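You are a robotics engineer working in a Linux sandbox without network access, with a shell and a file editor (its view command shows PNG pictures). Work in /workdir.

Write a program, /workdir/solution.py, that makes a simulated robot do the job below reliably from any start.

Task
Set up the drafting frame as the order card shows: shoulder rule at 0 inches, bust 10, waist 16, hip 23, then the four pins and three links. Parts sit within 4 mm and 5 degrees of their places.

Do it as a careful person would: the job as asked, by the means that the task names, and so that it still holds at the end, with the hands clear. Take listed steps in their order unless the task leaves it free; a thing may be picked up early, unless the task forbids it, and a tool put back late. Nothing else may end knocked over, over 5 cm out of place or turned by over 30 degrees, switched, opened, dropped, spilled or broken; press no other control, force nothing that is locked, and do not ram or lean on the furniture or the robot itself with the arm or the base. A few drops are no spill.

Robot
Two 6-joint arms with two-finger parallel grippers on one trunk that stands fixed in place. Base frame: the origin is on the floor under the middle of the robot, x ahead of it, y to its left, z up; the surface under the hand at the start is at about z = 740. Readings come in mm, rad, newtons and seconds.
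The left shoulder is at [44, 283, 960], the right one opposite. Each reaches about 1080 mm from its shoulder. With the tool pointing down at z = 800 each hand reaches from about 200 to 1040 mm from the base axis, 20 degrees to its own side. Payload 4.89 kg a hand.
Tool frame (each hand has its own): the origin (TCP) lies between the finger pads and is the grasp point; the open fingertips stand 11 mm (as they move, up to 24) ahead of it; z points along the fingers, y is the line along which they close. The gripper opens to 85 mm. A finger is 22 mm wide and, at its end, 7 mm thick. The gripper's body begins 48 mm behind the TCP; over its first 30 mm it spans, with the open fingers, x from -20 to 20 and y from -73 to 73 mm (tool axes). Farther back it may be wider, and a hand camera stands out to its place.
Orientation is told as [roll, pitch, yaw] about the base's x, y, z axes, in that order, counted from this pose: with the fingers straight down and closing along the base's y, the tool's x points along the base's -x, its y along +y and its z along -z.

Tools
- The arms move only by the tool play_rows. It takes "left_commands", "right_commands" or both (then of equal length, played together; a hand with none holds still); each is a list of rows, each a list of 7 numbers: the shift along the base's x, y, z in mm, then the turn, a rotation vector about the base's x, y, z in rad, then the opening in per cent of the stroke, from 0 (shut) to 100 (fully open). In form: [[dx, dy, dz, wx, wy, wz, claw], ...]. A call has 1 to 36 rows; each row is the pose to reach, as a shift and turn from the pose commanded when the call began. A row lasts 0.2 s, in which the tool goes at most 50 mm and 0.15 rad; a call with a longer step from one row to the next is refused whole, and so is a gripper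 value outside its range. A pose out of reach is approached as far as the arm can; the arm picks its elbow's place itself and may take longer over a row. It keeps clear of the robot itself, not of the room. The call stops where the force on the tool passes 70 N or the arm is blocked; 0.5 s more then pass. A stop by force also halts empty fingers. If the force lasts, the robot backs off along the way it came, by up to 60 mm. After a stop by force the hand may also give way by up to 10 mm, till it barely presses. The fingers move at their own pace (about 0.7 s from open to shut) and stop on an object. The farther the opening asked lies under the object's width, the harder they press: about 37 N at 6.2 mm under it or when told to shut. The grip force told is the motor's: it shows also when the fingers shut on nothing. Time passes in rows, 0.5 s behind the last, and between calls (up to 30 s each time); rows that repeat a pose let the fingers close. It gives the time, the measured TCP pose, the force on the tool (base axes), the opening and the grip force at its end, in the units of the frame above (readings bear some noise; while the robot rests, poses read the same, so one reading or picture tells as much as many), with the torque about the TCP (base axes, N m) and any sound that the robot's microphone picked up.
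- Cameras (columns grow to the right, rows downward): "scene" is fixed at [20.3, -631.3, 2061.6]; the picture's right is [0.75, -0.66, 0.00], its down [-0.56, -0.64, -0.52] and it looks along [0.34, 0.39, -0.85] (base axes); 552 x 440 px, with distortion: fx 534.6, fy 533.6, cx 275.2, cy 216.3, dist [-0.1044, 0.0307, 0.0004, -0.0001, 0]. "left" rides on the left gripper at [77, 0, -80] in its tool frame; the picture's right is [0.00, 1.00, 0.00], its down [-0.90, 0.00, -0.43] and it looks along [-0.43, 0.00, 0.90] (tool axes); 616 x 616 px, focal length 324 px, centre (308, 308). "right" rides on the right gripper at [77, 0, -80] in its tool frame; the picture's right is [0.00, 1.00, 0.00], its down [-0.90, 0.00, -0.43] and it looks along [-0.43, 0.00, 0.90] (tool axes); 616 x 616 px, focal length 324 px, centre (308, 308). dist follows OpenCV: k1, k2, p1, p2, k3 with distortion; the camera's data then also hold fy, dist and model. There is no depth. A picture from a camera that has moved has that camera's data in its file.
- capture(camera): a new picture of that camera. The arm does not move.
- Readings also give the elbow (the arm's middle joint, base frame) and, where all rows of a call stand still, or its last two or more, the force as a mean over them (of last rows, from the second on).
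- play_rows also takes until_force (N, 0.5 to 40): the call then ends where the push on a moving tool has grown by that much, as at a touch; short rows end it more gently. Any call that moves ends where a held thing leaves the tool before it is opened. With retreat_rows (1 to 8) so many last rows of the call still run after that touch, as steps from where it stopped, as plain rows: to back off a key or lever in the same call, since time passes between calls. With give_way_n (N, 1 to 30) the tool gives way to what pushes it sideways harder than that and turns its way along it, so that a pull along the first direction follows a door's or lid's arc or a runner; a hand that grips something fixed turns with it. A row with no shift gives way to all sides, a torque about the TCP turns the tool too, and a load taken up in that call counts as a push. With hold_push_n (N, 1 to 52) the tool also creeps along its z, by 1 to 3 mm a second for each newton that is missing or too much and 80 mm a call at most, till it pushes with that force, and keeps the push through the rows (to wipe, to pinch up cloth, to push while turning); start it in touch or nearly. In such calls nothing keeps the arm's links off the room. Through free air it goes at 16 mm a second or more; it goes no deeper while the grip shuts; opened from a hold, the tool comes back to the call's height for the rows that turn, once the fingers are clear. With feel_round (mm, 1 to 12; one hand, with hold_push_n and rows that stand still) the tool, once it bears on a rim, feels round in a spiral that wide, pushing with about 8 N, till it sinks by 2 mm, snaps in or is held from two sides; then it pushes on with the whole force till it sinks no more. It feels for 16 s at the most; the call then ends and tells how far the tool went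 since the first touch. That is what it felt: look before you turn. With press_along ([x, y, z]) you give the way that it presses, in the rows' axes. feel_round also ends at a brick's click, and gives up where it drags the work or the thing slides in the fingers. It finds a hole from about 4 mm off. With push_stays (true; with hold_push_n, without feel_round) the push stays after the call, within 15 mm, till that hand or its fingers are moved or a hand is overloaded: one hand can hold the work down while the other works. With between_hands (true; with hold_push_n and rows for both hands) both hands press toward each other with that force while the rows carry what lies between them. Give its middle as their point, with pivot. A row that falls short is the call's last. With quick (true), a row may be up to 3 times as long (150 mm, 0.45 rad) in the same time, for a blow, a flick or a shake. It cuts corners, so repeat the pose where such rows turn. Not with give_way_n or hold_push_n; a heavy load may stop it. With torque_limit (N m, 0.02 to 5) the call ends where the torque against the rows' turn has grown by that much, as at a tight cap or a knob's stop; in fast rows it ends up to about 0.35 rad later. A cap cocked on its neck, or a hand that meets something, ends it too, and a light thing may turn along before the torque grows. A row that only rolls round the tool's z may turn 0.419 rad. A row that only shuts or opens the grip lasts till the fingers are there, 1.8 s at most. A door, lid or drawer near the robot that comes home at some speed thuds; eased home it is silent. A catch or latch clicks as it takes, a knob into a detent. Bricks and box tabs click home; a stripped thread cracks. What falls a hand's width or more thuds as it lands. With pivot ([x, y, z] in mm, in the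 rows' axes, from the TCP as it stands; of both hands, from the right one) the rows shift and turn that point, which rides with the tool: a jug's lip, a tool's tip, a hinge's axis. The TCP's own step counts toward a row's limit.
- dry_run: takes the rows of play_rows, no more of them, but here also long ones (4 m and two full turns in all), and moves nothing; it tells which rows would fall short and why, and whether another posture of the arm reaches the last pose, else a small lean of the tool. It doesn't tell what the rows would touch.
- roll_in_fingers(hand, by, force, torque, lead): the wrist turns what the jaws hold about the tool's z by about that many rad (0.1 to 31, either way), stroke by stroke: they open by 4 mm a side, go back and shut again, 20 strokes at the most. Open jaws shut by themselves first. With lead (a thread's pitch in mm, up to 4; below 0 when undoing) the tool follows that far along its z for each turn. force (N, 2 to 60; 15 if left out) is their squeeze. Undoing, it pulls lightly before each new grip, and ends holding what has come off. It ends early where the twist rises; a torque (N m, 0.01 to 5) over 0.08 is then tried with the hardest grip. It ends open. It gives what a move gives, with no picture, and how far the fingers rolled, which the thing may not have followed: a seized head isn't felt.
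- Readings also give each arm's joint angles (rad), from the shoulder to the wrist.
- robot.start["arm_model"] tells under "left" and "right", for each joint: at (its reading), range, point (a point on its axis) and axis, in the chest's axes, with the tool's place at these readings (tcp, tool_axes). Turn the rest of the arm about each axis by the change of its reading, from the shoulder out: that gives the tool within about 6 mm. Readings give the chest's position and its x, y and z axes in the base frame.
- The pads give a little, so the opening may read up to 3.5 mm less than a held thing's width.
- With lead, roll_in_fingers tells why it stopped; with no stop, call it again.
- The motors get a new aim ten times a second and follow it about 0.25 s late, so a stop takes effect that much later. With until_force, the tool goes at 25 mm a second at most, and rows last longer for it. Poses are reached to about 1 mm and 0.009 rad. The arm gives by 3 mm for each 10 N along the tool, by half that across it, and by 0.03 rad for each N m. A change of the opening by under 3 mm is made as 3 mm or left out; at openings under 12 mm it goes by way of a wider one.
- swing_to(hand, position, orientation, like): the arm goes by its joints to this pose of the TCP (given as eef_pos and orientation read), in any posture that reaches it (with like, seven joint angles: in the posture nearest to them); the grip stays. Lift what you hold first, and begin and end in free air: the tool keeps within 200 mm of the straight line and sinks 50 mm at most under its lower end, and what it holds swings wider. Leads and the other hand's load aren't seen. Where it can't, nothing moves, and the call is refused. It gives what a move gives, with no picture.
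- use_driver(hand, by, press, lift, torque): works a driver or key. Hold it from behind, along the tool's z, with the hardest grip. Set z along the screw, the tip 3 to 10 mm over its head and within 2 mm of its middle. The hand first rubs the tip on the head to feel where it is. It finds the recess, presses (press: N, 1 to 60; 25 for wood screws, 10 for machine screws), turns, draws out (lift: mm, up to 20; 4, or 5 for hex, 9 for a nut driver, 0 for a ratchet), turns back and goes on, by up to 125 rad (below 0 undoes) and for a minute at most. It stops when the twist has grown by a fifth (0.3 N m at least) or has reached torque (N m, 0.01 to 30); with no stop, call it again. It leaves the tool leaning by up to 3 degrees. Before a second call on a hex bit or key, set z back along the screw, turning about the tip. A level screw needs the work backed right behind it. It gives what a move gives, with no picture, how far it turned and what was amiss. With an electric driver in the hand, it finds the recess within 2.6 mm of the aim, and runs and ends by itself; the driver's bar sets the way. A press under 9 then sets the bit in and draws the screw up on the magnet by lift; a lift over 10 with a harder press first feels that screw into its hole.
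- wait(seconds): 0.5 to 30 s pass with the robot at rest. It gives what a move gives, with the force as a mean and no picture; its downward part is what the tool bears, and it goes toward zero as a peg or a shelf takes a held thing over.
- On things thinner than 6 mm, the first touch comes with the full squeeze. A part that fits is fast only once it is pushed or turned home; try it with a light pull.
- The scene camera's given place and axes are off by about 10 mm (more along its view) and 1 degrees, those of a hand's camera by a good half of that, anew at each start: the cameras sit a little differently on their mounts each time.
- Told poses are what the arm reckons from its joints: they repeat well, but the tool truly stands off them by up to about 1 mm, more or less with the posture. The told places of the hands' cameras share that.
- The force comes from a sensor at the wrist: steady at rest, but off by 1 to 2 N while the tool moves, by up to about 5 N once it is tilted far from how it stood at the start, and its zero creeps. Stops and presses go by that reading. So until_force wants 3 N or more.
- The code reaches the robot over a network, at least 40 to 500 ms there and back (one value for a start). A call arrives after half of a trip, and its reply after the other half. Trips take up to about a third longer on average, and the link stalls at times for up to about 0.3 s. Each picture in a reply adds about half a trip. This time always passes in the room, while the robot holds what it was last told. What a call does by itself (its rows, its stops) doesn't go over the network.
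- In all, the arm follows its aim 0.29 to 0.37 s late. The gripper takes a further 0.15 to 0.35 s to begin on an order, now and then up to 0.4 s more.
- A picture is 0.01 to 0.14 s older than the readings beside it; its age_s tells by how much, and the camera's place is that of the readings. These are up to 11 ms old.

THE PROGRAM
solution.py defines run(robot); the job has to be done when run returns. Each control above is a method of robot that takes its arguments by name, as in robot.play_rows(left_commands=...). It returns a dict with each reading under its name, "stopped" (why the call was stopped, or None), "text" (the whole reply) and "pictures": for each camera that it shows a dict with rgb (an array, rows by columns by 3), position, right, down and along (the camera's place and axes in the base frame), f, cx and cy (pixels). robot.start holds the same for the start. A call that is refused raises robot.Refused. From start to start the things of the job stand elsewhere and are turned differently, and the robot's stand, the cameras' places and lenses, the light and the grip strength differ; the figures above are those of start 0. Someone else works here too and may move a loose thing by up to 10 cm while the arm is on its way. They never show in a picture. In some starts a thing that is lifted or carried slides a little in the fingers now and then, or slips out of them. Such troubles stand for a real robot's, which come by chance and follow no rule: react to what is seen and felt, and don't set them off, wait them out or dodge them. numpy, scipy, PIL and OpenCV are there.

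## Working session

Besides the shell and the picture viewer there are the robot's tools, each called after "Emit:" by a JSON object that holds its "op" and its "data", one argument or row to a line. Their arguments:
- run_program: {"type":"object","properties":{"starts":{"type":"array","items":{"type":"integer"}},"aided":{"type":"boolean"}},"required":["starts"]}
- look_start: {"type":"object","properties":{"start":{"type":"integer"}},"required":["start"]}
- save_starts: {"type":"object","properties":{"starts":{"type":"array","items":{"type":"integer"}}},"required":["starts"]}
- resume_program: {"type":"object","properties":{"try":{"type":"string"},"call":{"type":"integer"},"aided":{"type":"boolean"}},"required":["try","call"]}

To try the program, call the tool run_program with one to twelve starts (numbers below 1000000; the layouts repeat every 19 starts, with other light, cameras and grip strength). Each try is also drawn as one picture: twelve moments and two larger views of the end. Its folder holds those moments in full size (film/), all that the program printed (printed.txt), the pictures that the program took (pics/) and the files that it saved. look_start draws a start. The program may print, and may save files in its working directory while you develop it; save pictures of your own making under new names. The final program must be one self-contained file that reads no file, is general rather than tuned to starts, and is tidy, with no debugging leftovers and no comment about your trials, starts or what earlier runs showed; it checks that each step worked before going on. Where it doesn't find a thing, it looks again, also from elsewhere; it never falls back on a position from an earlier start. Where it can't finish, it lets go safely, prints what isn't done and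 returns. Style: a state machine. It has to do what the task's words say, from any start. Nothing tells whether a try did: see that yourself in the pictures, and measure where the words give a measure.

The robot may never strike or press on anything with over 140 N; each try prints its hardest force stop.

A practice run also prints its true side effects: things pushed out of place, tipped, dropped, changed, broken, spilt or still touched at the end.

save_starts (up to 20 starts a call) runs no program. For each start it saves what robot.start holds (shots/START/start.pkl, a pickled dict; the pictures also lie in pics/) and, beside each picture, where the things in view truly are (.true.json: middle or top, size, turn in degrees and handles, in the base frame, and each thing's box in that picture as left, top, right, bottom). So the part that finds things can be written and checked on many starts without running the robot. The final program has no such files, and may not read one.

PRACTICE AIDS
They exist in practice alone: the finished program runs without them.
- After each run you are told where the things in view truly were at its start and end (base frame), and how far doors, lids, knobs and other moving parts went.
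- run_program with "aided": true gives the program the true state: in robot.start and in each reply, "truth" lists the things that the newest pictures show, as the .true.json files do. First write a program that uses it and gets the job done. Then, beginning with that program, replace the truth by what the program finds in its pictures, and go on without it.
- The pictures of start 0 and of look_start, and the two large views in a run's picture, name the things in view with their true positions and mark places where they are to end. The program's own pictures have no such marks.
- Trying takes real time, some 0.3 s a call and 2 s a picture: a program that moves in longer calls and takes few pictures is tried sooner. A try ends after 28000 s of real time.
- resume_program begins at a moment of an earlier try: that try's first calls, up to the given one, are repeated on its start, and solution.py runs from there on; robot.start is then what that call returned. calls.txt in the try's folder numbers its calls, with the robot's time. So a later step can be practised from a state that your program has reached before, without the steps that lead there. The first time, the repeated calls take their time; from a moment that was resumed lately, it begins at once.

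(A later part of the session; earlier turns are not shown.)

Emit:
{"op": "run_program", "data": {
  "starts": [1,2,3,9],
  "aided": true
}}

```text
start 1: the program ran to its end; ended at 630 s after 407 calls; force stops 0; side effects: none; picture: runs/007_start1/film.png
truly, at the start (base frame, mm): drafting board middle [671.0, 61.0, 754.0], turned -89.0 degrees; white shoulder rule middle [668.0, 502.0, 757.0], turned -90.0 degrees; width pin middle [528.0, -456.0, 768.0], turned 91.0 degrees; yellow bust rule middle [661.0, 661.0, 755.0], turned 74.0 degrees; width pin middle [625.0, -539.0, 748.0], turned 7.0 degrees; green waist rule middle [668.0, 440.0, 757.0], turned -90.0 degrees; width pin middle [802.0, -574.0, 761.0], turned 76.0 degrees; blue hip rule middle [668.0, 564.0, 757.0], turned -90.0 degrees; width pin middle [708.0, -454.0, 768.0], turned 91.0 degrees; long link middle [646.0, -309.0, 760.0], turned 1.0 degrees; short link middle [659.0, -369.0, 760.0], turned 180.0 degrees; medium link middle [648.0, -409.0, 760.0], turned 1.0 degrees; link board middle [647.0, -387.0, 748.0], turned -89.0 degrees; rule board middle [668.0, 533.0, 746.0], turned -90.0 degrees
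truly, at the end (base frame, mm): drafting board middle [671.0, 61.0, 754.0], turned -89.0 degrees; white shoulder rule middle [674.0, 353.0, 759.0], turned -89.0 degrees; width pin middle [750.0, 353.0, 776.0], turned 152.0 degrees; yellow bust rule middle [678.0, 100.0, 759.0], turned -89.0 degrees; green waist rule middle [681.0, -52.0, 759.0], turned -89.0 degrees; blue hip rule middle [684.0, -230.0, 759.0], turned -89.0 degrees; width pin middle [804.0, 102.0, 776.0], turned 137.0 degrees; long link middle [777.0, 228.0, 778.0], turned -78.0 degrees; short link middle [780.0, 26.0, 787.0], turned -108.0 degrees; medium link middle [796.0, -139.0, 778.0], turned -66.0 degrees; rule board middle [668.0, 533.0, 746.0], turned -90.0 degrees; link board middle [648.0, -386.0, 748.0], turned -89.0 degrees
] turn -89.0 tilt 0
    skew waist 0.8
    refit bust rule [678.3 100.  760.3] r[-0. -0.  1.] hole:50/1.00 side:53/1.00 TRUE [678.0, 100.0, 759.0] turn -89.0 tilt 0
    skew bust 0.3
CHOOSE  t=610
INSPECT  t=610
   [view 149 right]
   [view 150 right]
    refit waist rule [680.6 -52.3 760.4] r[0.  0.  1.1] far end:28/1.00 hole:154/0.89 side:235/0.94 TRUE [681.0, -52.0, 759.0] turn -89.0 tilt 0
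    skew waist 0.5
    refit waist rule [680.7 -52.3 760.6] r[0.  0.2 1.1] far end:28/1.00 hole:154/0.92 side:235/0.95 TRUE [681.0, -52.0, 759.0] turn -89.0 tilt 0
    misfit [0.29 1.1 ] [ 0.3 -0.   0.6] r[0.  0.2 0. ]
    refit hip rule [ 683.3 -230.2  760.4] r[-0.  -0.1  0.9] far end:4/0.00 hole:160/0.94 side:152/0.94 TRUE [684.0, -230.0, 759.0] turn -89.0 tilt 0
    skew hip 0.1
    refit hip rule [ 683.3 -230.2  760.3] r[-0.4 -0.1  0.9] far end:4/0.00 hole:160/0.97 side:152/0.96 TRUE [684.0, -230.0, 759.0] turn -89.0 tilt 0
    misfit [0.27 0.22] [-0.1  0.1  0.4] r[-0.4 -0.1 -0.1]
    refit medium link [ 795.5 -139.7  779.8] r[ -0.5   0.8 -65.6] far end:27/0.96 near end:7/0.43 side:229/0.63 TRUE [796.0, -139.0, 778.0] turn -66.0 tilt 0
    misfit [0.92 0.76] [ 0.6  0.5 -0.6] r[-0.5  0.8  0.3]
    refit short link [780.3  26.1 788. ] r[  -0.2   -0.3 -107.5] far end:44/0.75 near end:12/0.67 side:185/0.59 TRUE [780.0, 26.0, 787.0] turn -108.0 tilt 0
    misfit [ 0.75 -1.05] [-0.7  0.7 -1.5] r[-0.2 -0.3  0. ]
   [view 151 left]
   [view 152 left]
    refit shoulder rule [675.  352.7 759.4] r[0.  0.1 0.7] far end:28/1.00 hole:154/0.99 side:117/0.99 TRUE [674.0, 353.0, 759.0] turn -89.0 tilt 0
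    skew shoulder 1.4
    refit shoulder rule [675.  352.7 759.5] r[0.1 0.2 0.8] far end:28/1.00 hole:154/0.99 side:116/0.99 TRUE [674.0, 353.0, 759.0] turn -89.0 tilt 0
    misfit [0.9  0.02] [ 0.6 -0.2 -0.4] r[0.1 0.2 0.2]
    refit bust rule [678.8 100.3 759.4] r[-0.   0.1  1. ] far end:24/0.46 hole:154/0.99 side:138/0.64 TRUE [678.0, 100.0, 759.0] turn -89.0 tilt 0
    skew bust 0.3
    refit bust rule [678.8 100.3 759.3] r[-0.4  0.1  0.9] far end:24/0.46 hole:154/0.99 side:138/0.64 TRUE [678.0, 100.0, 759.0] turn -89.0 tilt 0
    misfit [ 0.51 -0.26] [ 0.1  0.2 -0.6] r[-0.4  0.1 -0.1]
    refit long link [777.  228.3 778.4] r[  0.1  -0.3 -77.9] near end:27/1.00 side:333/0.70 TRUE [777.0, 228.0, 778.0] turn -78.0 tilt 0
    misfit [ 0.77 -1.49] [-0.2  0.3 -2.1] r[ 0.1 -0.3 -0.2]
CHOOSE  t=625
FINISH  t=625
The drafting frame is set up.
real 849.9522786140442 cpu 35.913880123

start 2: the program ran to its end; ended at 418 s after 288 calls; force stops 0; side effects: none; picture: runs/007_start2/film.png
truly, at the start (base frame, mm): drafting board middle [611.0, 59.0, 754.0], turned -87.0 degrees; white shoulder rule middle [618.0, 502.0, 757.0], turned -90.0 degrees; width pin middle [410.0, -461.0, 748.0], turned -91.0 degrees; yellow bust rule middle [618.0, 626.0, 757.0], turned -90.0 degrees; width pin middle [554.0, -510.0, 761.0], turned -4.0 degrees; green waist rule middle [618.0, 440.0, 757.0], turned -90.0 degrees; width pin middle [624.0, -511.0, 761.0], turned -105.0 degrees; blue hip rule middle [618.0, 564.0, 757.0], turned -90.0 degrees; width pin middle [666.0, -465.0, 768.0], turned 91.0 degrees; long link middle [603.0, -320.0, 760.0], turned 1.0 degrees; short link middle [604.0, -370.0, 760.0], turned 1.0 degrees; medium link middle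 [605.0, -420.0, 760.0], turned 1.0 degrees; link board middle [605.0, -398.0, 748.0], turned -89.0 degrees
truly, at the end (base frame, mm): drafting board middle [611.0, 59.0, 754.0], turned -87.0 degrees; white shoulder rule middle [605.0, 351.0, 759.0], turned -87.0 degrees; width pin middle [410.0, -461.0, 748.0], turned -91.0 degrees; yellow bust rule middle [616.0, 97.0, 759.0], turned -87.0 degrees; width pin middle [679.0, 354.0, 776.0], turned 132.0 degrees; green waist rule middle [624.0, -55.0, 759.0], turned -87.0 degrees; width pin middle [741.0, 103.0, 776.0], turned 22.0 degrees; blue hip rule middle [631.0, -233.0, 759.0], turned -87.0 degrees; width pin middle [699.0, -52.0, 776.0], turned -107.0 degrees; long link middle [603.0, -320.0, 760.0], turned 1.0 degrees; short link middle [604.0, -370.0, 760.0], turned 1.0 degrees; medium link middle [605.0, -420.0, 760.0], turned 1.0 degrees; rule board middle [618.0, 533.0, 746.0], turned -90.0 degrees; link board middle [605.0, -398.0, 748.0], turned -89.0 degrees
an 0.8s pin cost 22.4 left grip [19.3  0.  13.5] r[180. -60. 180.] gap 32 pick [ 417.  -461.4  748.4] r[  0.  -90.   -1.6] place [ 705.5 -229.4  769.8] r[ 0.   0.  62.4] entry 9.0
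APPROACH hip pin t=386
hip pin: no free way
RECOVER hip pin t=386
FIND hip pin t=396
   [view 91 right]
   [view 92 right]
    update 0.4s
       board [610.7  59.3 754.3] r[0.  0.  2.5]  TRUE [611.0, 59.0, 754.0] turn -87.0 tilt 0
       rule tray [619.6 533.1 746. ] r[ 0.   0.  -0.2]  TRUE [618.0, 533.0, 746.0] turn -90.0 tilt 0
       link tray [ 604.5 -397.9  748.3] r[0.  0.  1.3]  TRUE [605.0, -398.0, 748.0] turn -89.0 tilt 0
       long link [ 603.1 -320.4  760.5] r[-0.  -0.   1.1]  TRUE [603.0, -320.0, 760.0] turn 1.0 tilt 0
       medium link [ 604.9 -420.3  760.7] r[0.  0.1 1.2]  TRUE [605.0, -420.0, 760.0] turn 1.0 tilt 0
       short link [ 604.  -370.5  760.9] r[-0.   0.   1.2]  TRUE [604.0, -370.0, 760.0] turn 1.0 tilt 0
       pin [ 417.1 -461.3  748.3] r[  0.3  90.  178.5] [-1.    0.03  0.  ] TRUE [410.0, -461.0, 748.0] turn -91.0 tilt 90
PLAN hip pin t=400
    plan 0.8s pin cost 23.9 left grip [19.3  0.  13.5] r[180. -60. 180.] gap 32 pick [ 417.1 -461.3  748.3] r[  0.  -90.   -1.8] place [ 705.5 -229.4  769.8] r[ 0.   0.  62.4] entry 9.0
APPROACH hip pin t=396
hip pin: no free way
RECOVER hip pin t=396
FIND hip pin t=406
   [view 93 right]
   [view 94 right]
    update 0.4s
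       board [610.7  59.3 754.3] r[0.  0.  2.5]  TRUE [611.0, 59.0, 754.0] turn -87.0 tilt 0
       rule tray [619.6 533.1 746. ] r[ 0.   0.  -0.2]  TRUE [618.0, 533.0, 746.0] turn -90.0 tilt 0
       link tray [ 604.3 -397.9  748.3] r[0.  0.  1.3]  TRUE [605.0, -398.0, 748.0] turn -89.0 tilt 0
       long link [ 602.9 -320.4  760.8] r[-0.  -0.   1.1]  TRUE [603.0, -320.0, 760.0] turn 1.0 tilt 0
       medium link [ 604.7 -420.2  760.8] r[0.  0.1 1.2]  TRUE [605.0, -420.0, 760.0] turn 1.0 tilt 0
       short link [ 603.7 -370.5  761.1] r[-0.   0.   1.2]  TRUE [604.0, -370.0, 760.0] turn 1.0 tilt 0
       pin [ 416.9 -461.6  748.4] r[  0.9  90.  177.9] [-1.    0.05  0.  ] TRUE [410.0, -461.0, 748.0] turn -91.0 tilt 90
PLAN hip pin t=412
    plan 0.9s pin cost 25.3 left grip [19.3  0.  13.5] r[180. -60. 180.] gap 32 pick [ 416.9 -461.6  748.4] r[  0. -90.  -3.] place [ 705.5 -229.4  769.8] r[ 0.   0.  62.4] entry 9.0
APPROACH hip pin t=407
hip pin: no free way
RECOVER hip pin t=407
FINISH hip pin t=417
Not done: hip pin, long link, medium link, short link
real 581.0226156711578 cpu 31.762643431

start 3: the program ran to its end; ended at 377 s after 276 calls; force stops 0; side effects: none; picture: runs/007_start3/film.png
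truly, at the start (base frame, mm): drafting board middle [707.0, 0.0, 754.0], turned -89.0 degrees; white shoulder rule middle [723.0, 452.0, 757.0], turned -89.0 degrees; width pin middle [577.0, -591.0, 748.0], turned 1.0 degrees; yellow bust rule middle [698.0, 597.0, 757.0], turned 84.0 degrees; width pin middle [640.0, -521.0, 768.0], turned 90.0 degrees; green waist rule middle [725.0, 390.0, 757.0], turned -89.0 degrees; width pin middle [733.0, -591.0, 761.0], turned 12.0 degrees; blue hip rule middle [722.0, 514.0, 757.0], turned -89.0 degrees; width pin middle [814.0, -587.0, 748.0], turned -179.0 degrees; long link middle [700.0, -375.0, 760.0], turned 0.0 degrees; short link middle [700.0, -425.0, 760.0], turned 0.0 degrees; medium link middle [700.0, -475.0, 760.0], turned 0.0 degrees; link board middle [700.0, -453.0, 748.0], turned -90.0 degrees; rule board middle [723.0, 483.0, 746.0], turned -89.0 degrees
truly, at the end (base frame, mm): drafting board middle [707.0, 0.0, 754.0], turned -89.0 degrees; white shoulder rule middle [709.0, 292.0, 759.0], turned -89.0 degrees; width pin middle [574.0, -600.0, 748.0], turned 2.0 degrees; yellow bust rule middle [714.0, 38.0, 759.0], turned -89.0 degrees; width pin middle [839.0, 40.0, 776.0], turned 134.0 degrees; green waist rule middle [717.0, -114.0, 759.0], turned -89.0 degrees; width pin middle [783.0, 293.0, 776.0], turned 90.0 degrees; blue hip rule middle [720.0, -292.0, 759.0], turned -89.0 degrees; width pin middle [792.0, -112.0, 776.0], turned 58.0 degrees; long link middle [700.0, -375.0, 760.0], turned 0.0 degrees; short link middle [700.0, -425.0, 760.0], turned 0.0 degrees; medium link middle [700.0, -475.0, 760.0], turned 0.0 degrees
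 0.  1.3]  
       link tray [ 700.5 -451.9  748.3] r[0. 0. 0.]  TRUE [700.0, -453.0, 748.0] turn -90.0 tilt 0
       long link [ 700.1 -374.2  761. ] r[-0.   0.   0.1]  TRUE [700.0, -375.0, 760.0] turn 0.0 tilt 0
       medium link [ 700.5 -473.8  760.4] r[-0.  -0.1  0. ]  TRUE [700.0, -475.0, 760.0] turn 0.0 tilt 0
       short link [ 700.9 -423.4  759.9] r[-0.  -0.1  0. ]  TRUE [700.0, -425.0, 760.0] turn 0.0 tilt 0
       pin [ 573.8 -592.5  747.8] r[ -0.5  90.  -88.1] [ 0.04 -1.    0.  ] TRUE [574.0, -600.0, 748.0] turn 2.0 tilt 90
PLAN hip pin t=364
    plan 0.0s pin None
hip pin: there is no way to take it to its place
RECOVER hip pin t=364
FIND hip pin t=365
   [view 96 right]
   [view 97 right]
    update 0.3s
       board [706.9   0.8 754.4] r[0.  0.  1.1]  TRUE [707.0, 0.0, 754.0] turn -89.0 tilt 0
       rule tray [723.1 483.2 746.2] r[0.  0.  1.3]  
       link tray [ 700.4 -451.7  748.3] r[ 0.  0. -0.]  TRUE [700.0, -453.0, 748.0] turn -90.0 tilt 0
       long link [ 700.1 -374.2  761. ] r[-0.   0.   0.1]  TRUE [700.0, -375.0, 760.0] turn 0.0 tilt 0
       medium link [ 700.4 -473.6  760.4] r[-0.  -0.1  0. ]  TRUE [700.0, -475.0, 760.0] turn 0.0 tilt 0
       short link [ 700.9 -423.4  759.9] r[-0.  -0.1  0. ]  TRUE [700.0, -425.0, 760.0] turn 0.0 tilt 0
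       pin [ 573.7 -592.2  747.5] r[178.8  90.   91. ] [ 0.04 -1.   -0.  ] TRUE [574.0, -600.0, 748.0] turn 2.0 tilt 90
PLAN hip pin t=368
    plan 0.0s pin None
hip pin: there is no way to take it to its place
RECOVER hip pin t=368
FIND hip pin t=370
   [view 98 right]
   [view 99 right]
    update 0.3s
       board [706.9   0.8 754.4] r[0.  0.  1.1]  TRUE [707.0, 0.0, 754.0] turn -89.0 tilt 0
       rule tray [723.1 483.2 746.2] r[0.  0.  1.3]  
       link tray [ 700.1 -451.7  748.3] r[0. 0. 0.]  TRUE [700.0, -453.0, 748.0] turn -90.0 tilt 0
       long link [ 700.1 -374.2  761. ] r[-0.   0.   0.1]  TRUE [700.0, -375.0, 760.0] turn 0.0 tilt 0
       medium link [ 700.3 -473.6  760.3] r[-0.  -0.1  0. ]  TRUE [700.0, -475.0, 760.0] turn 0.0 tilt 0
       short link [ 700.9 -423.4  759.9] r[-0.  -0.1  0. ]  TRUE [700.0, -425.0, 760.0] turn 0.0 tilt 0
       pin [ 573.6 -592.3  747.7] r[178.8  90.   91.1] [ 0.04 -1.   -0.  ] TRUE [574.0, -600.0, 748.0] turn 2.0 tilt 90
PLAN hip pin t=373
    plan 0.0s pin None
hip pin: there is no way to take it to its place
RECOVER hip pin t=373
FINISH hip pin t=374
Not done: hip pin, long link, medium link, short link
real 541.1564643383026 cpu 23.430835623

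start 9: the program ran to its end; ended at 563 s after 331 calls; force stops 0; side effects: none; picture: runs/007_start9/film.png
truly, at the start (base frame, mm): drafting board middle [766.0, 13.0, 754.0], turned -90.0 degrees; white shoulder rule middle [768.0, 452.0, 757.0], turned -90.0 degrees; width pin middle [630.0, -521.0, 768.0], turned 90.0 degrees; yellow bust rule middle [768.0, 576.0, 757.0], turned -90.0 degrees; width pin middle [690.0, -521.0, 768.0], turned 90.0 degrees; green waist rule middle [768.0, 390.0, 757.0], turned -90.0 degrees; width pin middle [761.0, -561.0, 761.0], turned -142.0 degrees; blue hip rule middle [768.0, 514.0, 757.0], turned -90.0 degrees; width pin middle [899.0, -560.0, 761.0], turned 7.0 degrees; long link middle [777.0, -369.0, 760.0], turned -7.0 degrees; short link middle [750.0, -425.0, 760.0], turned 0.0 degrees; medium link middle [750.0, -475.0, 760.0], turned 0.0 degrees; rule board middle [768.0, 483.0, 746.0], turned -90.0 degrees
truly, at the end (base frame, mm): drafting board middle [766.0, 13.0, 754.0], turned -90.0 degrees; white shoulder rule middle [774.0, 305.0, 759.0], turned -90.0 degrees; width pin middle [899.0, 51.0, 776.0], turned 134.0 degrees; yellow bust rule middle [773.0, 51.0, 759.0], turned -90.0 degrees; green waist rule middle [773.0, -101.0, 759.0], turned -90.0 degrees; width pin middle [848.0, -102.0, 776.0], turned -37.0 degrees; blue hip rule middle [773.0, -279.0, 759.0], turned -90.0 degrees; width pin middle [924.0, -279.0, 776.0], turned -82.0 degrees; long link middle [874.0, 179.0, 778.0], turned 101.0 degrees; short link middle [873.0, -27.0, 787.0], turned -108.0 degrees; medium link middle [886.0, -191.0, 778.0], turned -67.0 degrees
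ew 113 right]
    refit waist rule [ 772.6 -100.7  758.6] r[-0.   0.1  0.1] far end:28/1.00 hole:151/0.79 side:225/0.91 TRUE [773.0, -101.0, 759.0] turn -90.0 tilt 0
    skew waist 1.5
    refit waist rule [ 772.6 -100.7  758.7] r[-0.7  0.2  0.1] far end:28/1.00 hole:151/0.76 side:225/0.91 TRUE [773.0, -101.0, 759.0] turn -90.0 tilt 0
    misfit [0.98 0.35] [-0.4 -0.3 -0.1] r[-0.7  0.2  0.2]
    refit hip rule [ 773.6 -278.9  757.7] r[0.  0.2 0.1] hole:154/0.80 side:139/0.94 TRUE [773.0, -279.0, 759.0] turn -90.0 tilt 0
    skew hip 2.1
    refit hip rule [ 773.6 -278.9  757.7] r[0.1 0.3 0.1] hole:154/0.77 side:139/0.93 TRUE [773.0, -279.0, 759.0] turn -90.0 tilt 0
    misfit [ 1.17 -0.34] [-0.3 -0.6 -1.1] r[0.1 0.3 0.2]
    refit medium link [ 886.8 -190.1  778. ] r[ -0.3   0.7 -66.4] far end:29/0.90 near end:8/0.38 side:233/0.63 TRUE [886.0, -191.0, 778.0] turn -67.0 tilt 0
    misfit [ 0.53 -0.07] [ 0.6  0.2 -1.3] r[-0.3  0.7  0.2]
    refit short link [872.7 -25.5 787.5] r[  -1.    -0.1 -107.8] far end:38/0.76 near end:11/0.73 side:182/0.60 TRUE [873.0, -27.0, 787.0] turn -108.0 tilt 0
    misfit [ 0.61 -0.68] [ 1.4  0.3 -0.8] r[-1.  -0.1  0.3]
   [view 114 left]
   [view 115 left]
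    refit shoulder rule [773.9 305.4 759.9] r[ 0.   0.1 -0.3] far end:28/1.00 hole:133/0.98 side:115/1.00 TRUE [774.0, 305.0, 759.0] turn -90.0 tilt 0
    skew shoulder 0.1
    refit shoulder rule [774.  305.4 760. ] r[ 0.3  0.3 -0.3] far end:28/1.00 hole:133/0.98 side:115/0.99 TRUE [774.0, 305.0, 759.0] turn -90.0 tilt 0
    misfit [0.41 0.67] [-0.2 -0.1 -0. ] r[0.3 0.3 0.1]
    refit bust rule [772.   52.2 760.2] r[-0.   0.  -0.3] far end:22/0.00 hole:152/0.89 side:130/0.27 TRUE [773.0, 51.0, 759.0] turn -90.0 tilt 0
    skew bust 1.1
    refit bust rule [772.2  52.4 760.4] r[-0.2  0.4 -0.5] far end:22/0.09 hole:151/0.89 side:130/0.28 TRUE [773.0, 51.0, 759.0] turn -90.0 tilt 0
    misfit [1.46 1.49] [-0.2  0.5  0.4] r[-0.2  0.4 -0.4]
   [view 116 left]
    refit bust rule [772.2  51.7 759.4] r[-0.7 -0.  -0.3] far end:22/0.00 hole:235/0.89 near end:10/0.90 side:226/0.34 TRUE [773.0, 51.0, 759.0] turn -90.0 tilt 0
    misfit [ 0.22 -0.69] [-0.2 -0.2 -0.6] r[-0.7 -0.  -0.1]
    refit long link [873.7 179.2 776.8] r[ -0.9   0.4 -79.1] near end:27/0.96 side:332/0.64 TRUE [874.0, 179.0, 778.0] turn 101.0 tilt 0
    misfit [ 0.26 -2.79] [-0.9  0.3 -3.7] r[-0.9  0.4 -0. ]
CHOOSE  t=558
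FINISH  t=558
Not done: the bust rule may not be seated
real 755.119722366333 cpu 34.398112674
```

```bash
cd /workdir; cat > mis.sh <<'EOF'
#!/bin/bash
# mis.sh run : mishaps, plans and retries
for d in runs/$1*; do echo "== $d"; grep -nE "^[a-z][a-z ]*: |^STRAIGHTEN|^Not done|^The |Traceback|Error|TOUCH|force on the tool" $d/printed.txt | sed 's/stopped in row \([0-9]*\) ([a-z]* hand): the force on the tool changed[^=]*t=/TOUCH\1 t=/; s/  */ /g' | cut -c1-${W:-170} | uniq -f1 | head -${N:-30}; done
EOF
chmod +x mis.sh; ./mis.sh 007
```

```text
== runs/007_start1
62: play n=11 {'until_force': 6} -> TOUCH11 t=82 tcp [606.1 352.3 779.7] err [ 0.6 -0.4 2.1] [ 1. -3. -6.] F [0.2 1. 0.2] gap 32.0
95: play n=12 {'until_force': 6} -> TOUCH12 t=110 tcp [610. 98.5 779. ] err [ 0.5 -0.3 1.4] [ 3. -4. 0.] F [-0.4 0.4 0.5] gap 32.0
128: play n=13 {'until_force': 6} -> TOUCH13 t=134 tcp [612.6 -53.5 779.1] err [0.2 0.1 1.9] [ 2. -2. 0.] F [0.3 0.1 0.1] gap 32.0
152:hip rule: stopped in row 5 (left hand): the held thing left the tool; the commanded pose is now the measured one
229: play n=10 {'until_force': 6} -> TOUCH8 t=225 tcp [744.7 353.8 802.8] err [ 0.2 -0.1 11.3] [-3. -1. -3.] F [ 0. 0.2 -0.2] gap 15.6
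240: play n=10 {'until_force': 6} -> TOUCH8 t=229 tcp [744.7 353.7 802.8] err [ 0.1 -0.1 11. ] [-3. -1. -3.] F [ 1.1 0.6 -1.3] gap 15.6
339:hip pin: it is no longer where it was
363:hip pin: there is no way to take it to its place
414:hip pin: it is no longer where it was
429:hip pin: there is no way to take it to its place
456:hip pin: it is no longer where it was
471:hip pin: there is no way to take it to its place
498:hip pin: it is no longer where it was
599: play n=9 {'until_force': 6} -> TOUCH9 t=456 tcp [ 668. -459.8 777.9] err [ 0.2 -0.6 5.1] [-1. -1. -3.] F [-2.5 -1.8 0.4] gap 16.0
702: play n=14 {'until_force': 6} -> TOUCH11 t=520 tcp [767.9 270.6 810.8] err [-0.2 0.3 11.1] [-14. 3. -4.] F [0.2 0.6 1. ] gap 19.9
718: play n=14 {'until_force': 6} -> TOUCH12 t=526 tcp [768.1 268.6 810.8] err [-0.3 -0.1 11. ] [-14. 0. -1.] F [0.5 0. 0.7] gap 19.9
754:STRAIGHTEN t=542
867:The drafting frame is set up.
== runs/007_start2
212:shoulder pin: stopped in row 20 (right hand): the held thing left the tool; the commanded pose is now the measured one
325: play n=10 {'until_force': 6} -> TOUCH10 t=272 tcp [660.6 -40.5 784.8] err [ 0.4 -0. 3.8] [ 5. 3. -2.] F [ 3.1 -0.4 1.5] gap 16.1
377:hip pin: fell short
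393:hip pin: no free way
440:hip pin: there is no way to take it to its place
486:hip pin: no free way
569:Not done: hip pin, long link, medium link, short link
== runs/007_start3
57: play n=12 {'until_force': 6} -> TOUCH12 t=75 tcp [641. 290.7 782.9] err [0.3 0.3 2.8] [ 2. -6. 2.] F [ 0.5 0.6 -0.5] gap 31.9
96: play n=11 {'until_force': 6} -> TOUCH11 t=106 tcp [644.1 35.9 778.5] err [ 0.3 -0.7 1.5] [-1. -8. -2.] F [ 0. -0.1 -0.5] gap 31.9
196: play n=12 {'until_force': 6} -> TOUCH12 t=180 tcp [ 651.5 -292.8 779.9] err [-0. -0. 2.1] [ 1. -4. -1.] F [-0.9 0.9 0.2] gap 31.9
309:waist pin: stopped in row 5 (right hand): the held thing left the tool; the commanded pose is now the measured one
349: play n=8 {'until_force': 6} -> TOUCH8 t=287 tcp [ 781.3 -308.5 785.7] err [ 0.3 -0.1 6.1] [-1. 1. 4.] F [-1.3 3.8 1.2] gap 15.6
400:hip pin: there is no way to take it to its place
583:Not done: hip pin, long link, medium link, short link
== runs/007_start9
185:hip rule: it does not lie where it was put
229: play n=11 {'until_force': 6} -> TOUCH11 t=224 tcp [ 704.3 -278.1 779.6] err [ 0. -0.3 2.6] [ 1. -3. 3.] F [ 0.1 -0.7 -0.8] gap 31.9
664:Not done: the bust rule may not be seated
```

```bash
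cd /workdir && grep -E "^(PLAN|STRAIGHTEN|INSPECT|FIND)|plan |skew" runs/007_start1/printed.txt | sed 's/  */ /g; s/\[ /[/g' | cut -c1-200
```

```text
FIND shoulder rule t=53
PLAN shoulder rule t=58
 plan 0.0s shoulder rule cost 0.2 left grip [-68.8 0. 19.8] r[180. 0. 180.] gap 48 pick [667.9 502.4 757.4] r[0. 0. 0.] place [674.4 353.9 759.9] r[0. 0. 1.] entry 15.0
 skew shoulder 1.2
PLAN bust rule t=86
 plan 0.0s bust rule cost 1.1 left grip [-68.8 0. 19.8] r[180. 0. 180.] gap 48 pick [661.2 661.4 755. ] r[8.9 2.6 164. ] place [678.7 99.9 759.9] r[0. 0. 1.] entry 15.0
 skew bust 0.4
PLAN waist rule t=115
 plan 0.0s waist rule cost 0.5 left grip [-68.8 0. 19.8] r[180. 0. 180.] gap 48 pick [668. 440.5 757.4] r[0. 0. 0.] place [681.3 -52.5 759.9] r[0. 0. 1.] entry 15.0
 skew waist 0.0
PLAN hip rule t=138
 plan 0.0s hip rule cost 0.9 left grip [-68.8 0. 19.8] r[180. 0. 180.] gap 48 pick [667.9 564.3 757.5] r[-0. 0.1 0. ] place [684.3 -230.2 759.9] r[0. 0. 1.] entry 15.0
FIND hip rule t=154
PLAN hip rule t=157
 plan 0.0s hip rule cost 1.5 left grip [-54.8 0. 19.8] r[180. 0. 180.] gap 48 pick [667.7 560. 757.3] r[-0. 0. -0.2] place [684.3 -230.2 759.9] r[0. 0. 1.] entry 15.0
 skew hip 0.2
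FIND shoulder pin t=183
PLAN shoulder pin t=195
 plan 0.9s pin cost 6.9 right grip [0. 0. 19.8] r[180. 0. 180.] gap 32 pick [801.7 -574.1 755.4] r[-0. -0. -15.] place [752.7 100.7 770.5] r[0. 0. 30.9] entry 9.0
 plan 0.9s pin cost 6.8 right grip [0. 0. 19.8] r[180. 0. 180.] gap 32 pick [708.1 -453.6 762.4] r[0. 0. -14.1] place [727.3 100.3 770.5] r[0. 0. 30.9] entry 9.0
 plan 0.1s pin cost 3.2 left grip [-5.6 0. 22.2] r[180. 26. 180.] gap 32 pick [528.4 -456.4 762.3] r[-0. -0. -59.1] place [748.5 353.7 770.5] r[0. 0. 0.6] entry 9.0
 skew shoulder 1.3
PLAN bust pin t=238
 plan 0.1s pin cost 1.7 right grip [-0.6 0. 21.8] r[180. 15. 180.] gap 32 pick [802.6 -573.9 755.3] r[-0. -0. -15.] place [804.3 101.7 770.4] r[0. 0. 30.9] entry 9.0
 plan 0.1s pin cost 1.6 right grip [-0.6 0. 21.8] r[180. 15. 180.] gap 32 pick [709. -453.4 762.4] r[0. 0. -14.1] place [804.3 101.7 770.4] r[0. 0. 30.9] entry 9.0
 skew bust 0.4
PLAN waist pin t=265
 plan 0.0s pin cost 0.5 right grip [0. 0. 19.8] r[180. 0. 180.] gap 32 pick [801.7 -574.1 755.4] r[-0. -0. -15.] place [755.3 -51.4 770.5] r[0. 0. 16.] entry 9.0
 skew waist 0.8
PLAN hip pin t=291
 plan 0.5s pin cost 10.9 right grip [19.3 0. 13.5] r[180. -60. 180.] gap 32 pick [623.5 -531.7 748.9] r[0. -90. 97.1] place [648.3 -454.7 762.4] r[0. 0. -14.1] entry 9.0
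FIND hip pin t=299
PLAN hip pin t=309
 plan 0.0s pin None
FIND hip pin t=311
PLAN hip pin t=319
 plan 0.0s pin None
FIND hip pin t=320
PLAN hip pin t=328
 plan 0.5s pin cost 12.4 right grip [19.3 0. 13.5] r[180. -60. 180.] gap 32 pick [623.6 -531.8 748.8] r[0. -90. 97.1] place [648.5 -454.6 762.4] r[0. 0. -14.] entry 9.0
FIND hip pin t=337
PLAN hip pin t=342
 plan 0.0s pin None
FIND hip pin t=344
PLAN hip pin t=352
 plan 0.5s pin cost 13.9 right grip [19.3 0. 13.5] r[180. -60. 180.] gap 32 pick [623.6 -531.7 749. ] r[0. -90. 96.7] place [648.4 -454.6 762.4] r[0. 0. -14.1] entry 9.0
FIND hip pin t=360
PLAN hip pin t=366
 plan 0.0s pin None
FIND hip pin t=367
PLAN hip pin t=376
 plan 0.6s pin cost 15.4 right grip [19.3 0. 13.5] r[180. -60. 180.] gap 32 pick [623.3 -531.9 748.9] r[0. -90. 97.5] place [648.4 -454.6 762.4] r[0. 0. -14.1] entry 9.0
FIND hip pin t=384
PLAN hip pin t=394
 plan 0.6s pin cost 16.9 right grip [19.3 0. 13.5] r[180. -60. 180.] gap 32 pick [623.5 -531.9 748.9] r[0. -90. 96.8] place [648.4 -454.6 762.4] r[0. 0. -14.1] entry 9.0
FIND hip pin t=403
PLAN hip pin t=413
 plan 0.6s pin cost 18.4 right grip [19.3 0. 13.5] r[180. -60. 180.] gap 32 pick [623.5 -531.8 749. ] r[-0. -90. 96.9] place [648.4 -454.5 762.4] r[0. 0. -14.1] entry 9.0
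FIND hip pin t=422
PLAN hip pin t=432
 plan 0.6s pin cost 19.9 right grip [19.3 0. 13.5] r[180. -60. 180.] gap 32 pick [623.4 -531.8 748.9] r[-0. -90. 96.9] place [648.3 -454.6 762.4] r[0. 0. -14.1] entry 9.0
PLAN hip pin t=460
 plan 0.0s pin cost 0.3 right grip [0. 0. 19.8] r[180. 0. 180.] gap 32 pick [648.3 -454.6 762.4] r[0. 0. -14.1] place [834.5 -228. 770.5] r[0. 0. 0.9] entry 9.0
 skew hip 0.1
INSPECT t=482
 skew waist 0.6
 skew hip 0.1
 skew shoulder 1.3
 skew bust 0.2
PLAN long link t=497
 plan 0.1s long link cost 2.2 left grip [-41.5 0. 20.8] r[180. 0. 180.] gap 36 pick [646.9 -308.7 761.1] r[-0. 0. 0.9] place [776.8 227.8 780.4] r[0. 0. -77.7] entry 23.0
 skew bust 4.0
 skew shoulder 1.4
STRAIGHTEN t=542
 skew bust 0.5
PLAN medium link t=554
 plan 0.0s medium link cost 2.5 right grip [-8.7 0. 20.8] r[180. 0. 180.] gap 28 pick [648.2 -408.6 761. ] r[-0. 0. 0.9] place [795.7 -139.2 780.4] r[0. 0. -65.9] entry 23.0
 skew waist 0.4
 skew hip 0.1
PLAN short link t=583
 plan 0.0s short link cost 0.5 right grip [0. 0. 20.8] r[180. 0. 180.] gap 36 pick [658.9 -369.7 761.4] r[0. 0. -0.2] place [779.4 25.7 789.5] r[0. 0. 72.5] entry 14.0
 skew waist 0.8
 skew bust 0.3
INSPECT t=610
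 skew waist 0.5
 skew hip 0.1
 skew shoulder 1.4
 skew bust 0.3
```

```bash
cd /workdir && cat > ln.sh <<'EOF'
#!/bin/bash
# ln.sh run from to (line numbers)
f=$(ls -d runs/$1*|head -1)/printed.txt
sed -n "$2,$3p" $f | grep -vE "play n=[0-9]*  -> None|^ +(board|rule tray|link tray|(long|medium|short) link) \[" | sed 's/stopped in row \([0-9]*\) ([a-z]* hand): the force on the tool changed[^=]*t=/TOUCH\1 t=/; s/  */ /g; s/\[ /[/g; s/TRUE/T/; s/-0\. /0 /g; s/\. / /g; s/\.\]/]/g; s/\.0,/,/g; s/\.0\]/]/g' | cut -c1-${W:-200}
EOF
chmod +x ln.sh; ./ln.sh 007_start1 205 262; echo ......; ./ln.sh 007_start1 333 366
```

```text
 pin [623.5 -531.7 748.9] r[-4.8 90 -87.8] [0.12 -0.99 0 ] T [625, -539, 748] turn 7.0 tilt 90
 pin [708.1 -453.6 762.4] r[0 0 0.9] [0 0 1] T [708, -454, 768] turn 91.0 tilt 0
 pin [801.7 -574.1 755.4] r[0 0 0] [0 0 1] T [802, -574, 761] turn 76.0 tilt 0
PLAN shoulder pin t=195
 plan 0.9s pin cost 6.9 right grip [0 0 19.8] r[180 0 180] gap 32 pick [801.7 -574.1 755.4] r[0 0 -15] place [752.7 100.7 770.5] r[0 0 30.9] entry 9.0
 plan 0.9s pin cost 6.8 right grip [0 0 19.8] r[180 0 180] gap 32 pick [708.1 -453.6 762.4] r[0 0 -14.1] place [727.3 100.3 770.5] r[0 0 30.9] entry 9.0
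 plan 0.1s pin cost 3.2 left grip [-5.6 0 22.2] r[180 26 180] gap 32 pick [528.4 -456.4 762.3] r[0 0 -59.1] place [748.5 353.7 770.5] r[0 0 0.6] entry 9.0
APPROACH shoulder pin t=189
 [view 46 left]
 refit pin [528.2 -455.4 761.8] r[0 0 0.9] collar:43/0.81 inner:32/0.91 shaft:24/1.00 tip:10/1.00 T [528, -456, 768] turn 91.0 tilt 0
GRASP shoulder pin t=208
 play n=11 {'until_force': 6} -> None t=212 tcp [525.4 -450.9 784.1] err [0.1 -0.3 0.1] [-3 0 -6] F [0.8 1 -0.8] gap 32.0
 [view 47 left]
 held [-1.1 0.1 -1.5] r[-0.1 0.1 0.3] | world [527.7 -454.5 786.3] r[-0.2 0.1 -59.1] | collar:18/0.33 inner:28/1.00 shaft:49/0.94 tip:24/0.75 1/0.76 T [528, -456, 793] turn 93.0 tilt 1
CARRY shoulder pin t=216
ALIGN shoulder pin t=223
 [view 48 left]
 held [-1.1 0 -1.5] r[-0.3 0.1 0.3] | world [749.4 354 789.6] r[-0.5 0 0.4] | collar:17/0.24 inner:28/0.93 shaft:49/0.96 tip:24/0.75 1/0.72 T [751, 354, 796] turn 152.0 tilt 1
 site [0 -0.1 -0.5] r[0 0 0] far end:4/1.00 hole:46/1.00 side:82/0.99
 misfit [0.2 4.66] [0.2 0.2 4.7] r[-0.5 0 -0.3]
LOWER shoulder pin t=223
 play n=10 {'until_force': 6} -> TOUCH8 t=225 tcp [744.7 353.8 802.8] err [0.2 -0.1 11.3] [-3 -1 -3] F [0 0.2 -0.2] gap 15.6
 [view 49 left]
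 held [-1 -0.1 -1.3] r[-0.5 0.1 0.3] | world [749.5 353.7 779.3] r[-0.6 -0.1 0.4] | collar:17/0.24 inner:28/0.96 shaft:49/0.96 tip:24/0.96 1/0.78 T [751, 354, 786] turn 152.0 tilt 1
 misfit [0.44 9.36] [0.3 -0.2 9.4] r[-0.6 -0.1 -0.2]
ALIGN shoulder pin t=226
 [view 50 left]
 held [-1 -0.1 -1.3] r[-0.6 0 0.3] | world [749.1 353.5 789.4] r[-0.7 -0.2 0.4] | collar:17/0.18 inner:28/0.93 shaft:49/0.98 tip:24/0.83 1/0.73 T [751, 354, 796] turn 152.0 tilt 1
 site [-0.2 -0.2 -0.5] r[0 0 0] far end:4/1.00 hole:45/1.00 side:82/0.96
 misfit [0.4 4.5] [0.1 -0.2 4.5] r[-0.7 -0.2 -0.2]
LOWER shoulder pin t=226
 play n=10 {'until_force': 6} -> TOUCH8 t=229 tcp [744.7 353.7 802.8] err [0.1 -0.1 11 ] [-3 -1 -3] F [1.1 0.6 -1.3] gap 15.6
 [view 51 left]
 held [-1 -0.1 -1.4] r[-0.7 0 0.3] | world [749.3 353.6 779.3] r[-0.8 -0.2 0.4] | collar:17/0.24 inner:29/0.97 shaft:49/0.94 tip:24/0.96 1/0.77 T [751, 354, 786] turn 152.0 tilt 1
 misfit [0.42 9.37] [0.2 -0.1 9.4] r[-0.8 -0.2 -0.2]
ALIGN shoulder pin t=230
 [view 52 left]
 held [-1 -0.1 -1.3] r[-0.8 -0.1 0.3] | world [749.4 353.5 789.3] r[-0.9 -0.3 0.3] | collar:17/0.18 inner:29/0.93 shaft:49/1.00 tip:24/0.83 1/0.74 T [751, 354, 796] turn 152.0 tilt 1
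 site [0.1 0.1 -0.6] r[0 0 0] far end:4/1.00 hole:45/1.00 side:82/0.96
 misfit [1.54 4.41] [1.3 -0.4 4.4] r[-0.9 -0.3 -0.3]
 [view 53 left]
 held [-1 -0.1 -1.4] r[-0.8 -0.1 0.3] | world [748.2 353.9 784.6] r[-0.2 -0.2 0.3] | collar:17/0.12 inner:29/0.93 shaft:49/1.00 tip:24/0.83 1/0.72 T [750, 354, 791] turn 152.0 tilt 0
 site [-0.1 -0.3 -0.5] r[0 0 0] far end:3/1.00 hole:47/1.00 side:78/0.95
 misfit [0.55 -0.28] [0.4 0.3 -0.3] r[-0.2 -0.2 -0.3]
LOWER shoulder pin t=231
 play n=8 {'until_force': 6} -> None t=234 tcp [743.3 353.2 793.4] err [-0.1 -0.5 2 ] [-3 -7 -7] F [0.2 1.1 3.6] gap 15.6
 [view 54 left]
 held [-1 -0.2 -1.4] r[-0.8 -0.1 0.3] | world [748.1 353.5 770.2] r[-0.2 -0.4 0.2] | collar:17/0.35 inner:29/0.90 shaft:42/1.00 tip:17/1.00 1/0.81 T [750, 354, 777] turn 152.0 tilt 0
 misfit [0.37 0.28] [0.3 0 0.3] r[-0.2 -0.4 -0.4]
RELEASE shoulder pin t=234
VERIFY shoulder pin t=238
 [view 55 left]
......
CHOOSE t=291
PLAN hip pin t=291
 plan 0.5s pin cost 10.9 right grip [19.3 0 13.5] r[180 -60 180] gap 32 pick [623.5 -531.7 748.9] r[0 -90 97.1] place [648.3 -454.7 762.4] r[0 0 -14.1] entry 9.0
APPROACH hip pin t=291
 [view 66 right]
 refit pin [623.3 -532.3 748.6] r[0.7 90 -85.7] collar:41/0.59 inner:32/0.72 shaft:10/0.50 tip:7/0.14 T [625, -539, 748] turn 7.0 tilt 90
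hip pin: it is no longer where it was
RECOVER hip pin t=296
FIND hip pin t=299
 [view 67 right]
 [view 68 right]
 update 0.3s
 [view 69 right]
 [view 70 right]
 update 0.3s
 pin [623.3 -531.9 748.7] r[-3.6 90 -86.4] [0.13 -0.99 0 ] T [625, -539, 748] turn 7.0 tilt 90
PLAN hip pin t=309
 plan 0.0s pin None
hip pin: there is no way to take it to its place
RECOVER hip pin t=309
FIND hip pin t=311
 [view 71 right]
```

```bash
cd /workdir && CROP=228,280,160 python3 show.py 007_start1 4 400 47 48 49 54 && cp tmp/m.png tmp/m1.png && CROP=208,160,200 python3 show.py 007_start1 4 400 66 67 68 69 && python3 -c "
import cv2,numpy as np
cv2.imwrite('tmp/m.png',np.vstack([cv2.imread('tmp/m1.png'),cv2.imread('tmp/m.png')]))"; ./ln.sh 007_start1 366 420
```

```text
 [view 71 right]
 [view 72 right]
 update 0.3s
 [view 73 right]
 [view 74 right]
 update 0.3s
 pin [623.6 -531.8 748.7] r[-2.8 90 -86 ] [0.12 -0.99 0 ] T [625, -539, 748] turn 7.0 tilt 90
PLAN hip pin t=319
 plan 0.0s pin None
hip pin: there is no way to take it to its place
RECOVER hip pin t=319
FIND hip pin t=320
 [view 75 right]
 [view 76 right]
 update 0.3s
 [view 77 right]
 [view 78 right]
 update 0.3s
 pin [623.6 -531.8 748.8] r[-6.8 90 -89.7] [0.12 -0.99 0 ] T [625, -539, 748] turn 7.0 tilt 90
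PLAN hip pin t=328
 plan 0.5s pin cost 12.4 right grip [19.3 0 13.5] r[180 -60 180] gap 32 pick [623.6 -531.8 748.8] r[0 -90 97.1] place [648.5 -454.6 762.4] r[0 0 -14] entry 9.0
APPROACH hip pin t=328
 [view 79 right]
 refit pin [623.2 -531.3 748.5] r[0.5 90 -85.9] collar:41/0.51 inner:32/0.69 shaft:10/0.50 tip:7/0.14 T [625, -539, 748] turn 7.0 tilt 90
hip pin: it is no longer where it was
RECOVER hip pin t=333
FIND hip pin t=337
 [view 80 right]
 [view 81 right]
 update 0.3s
```

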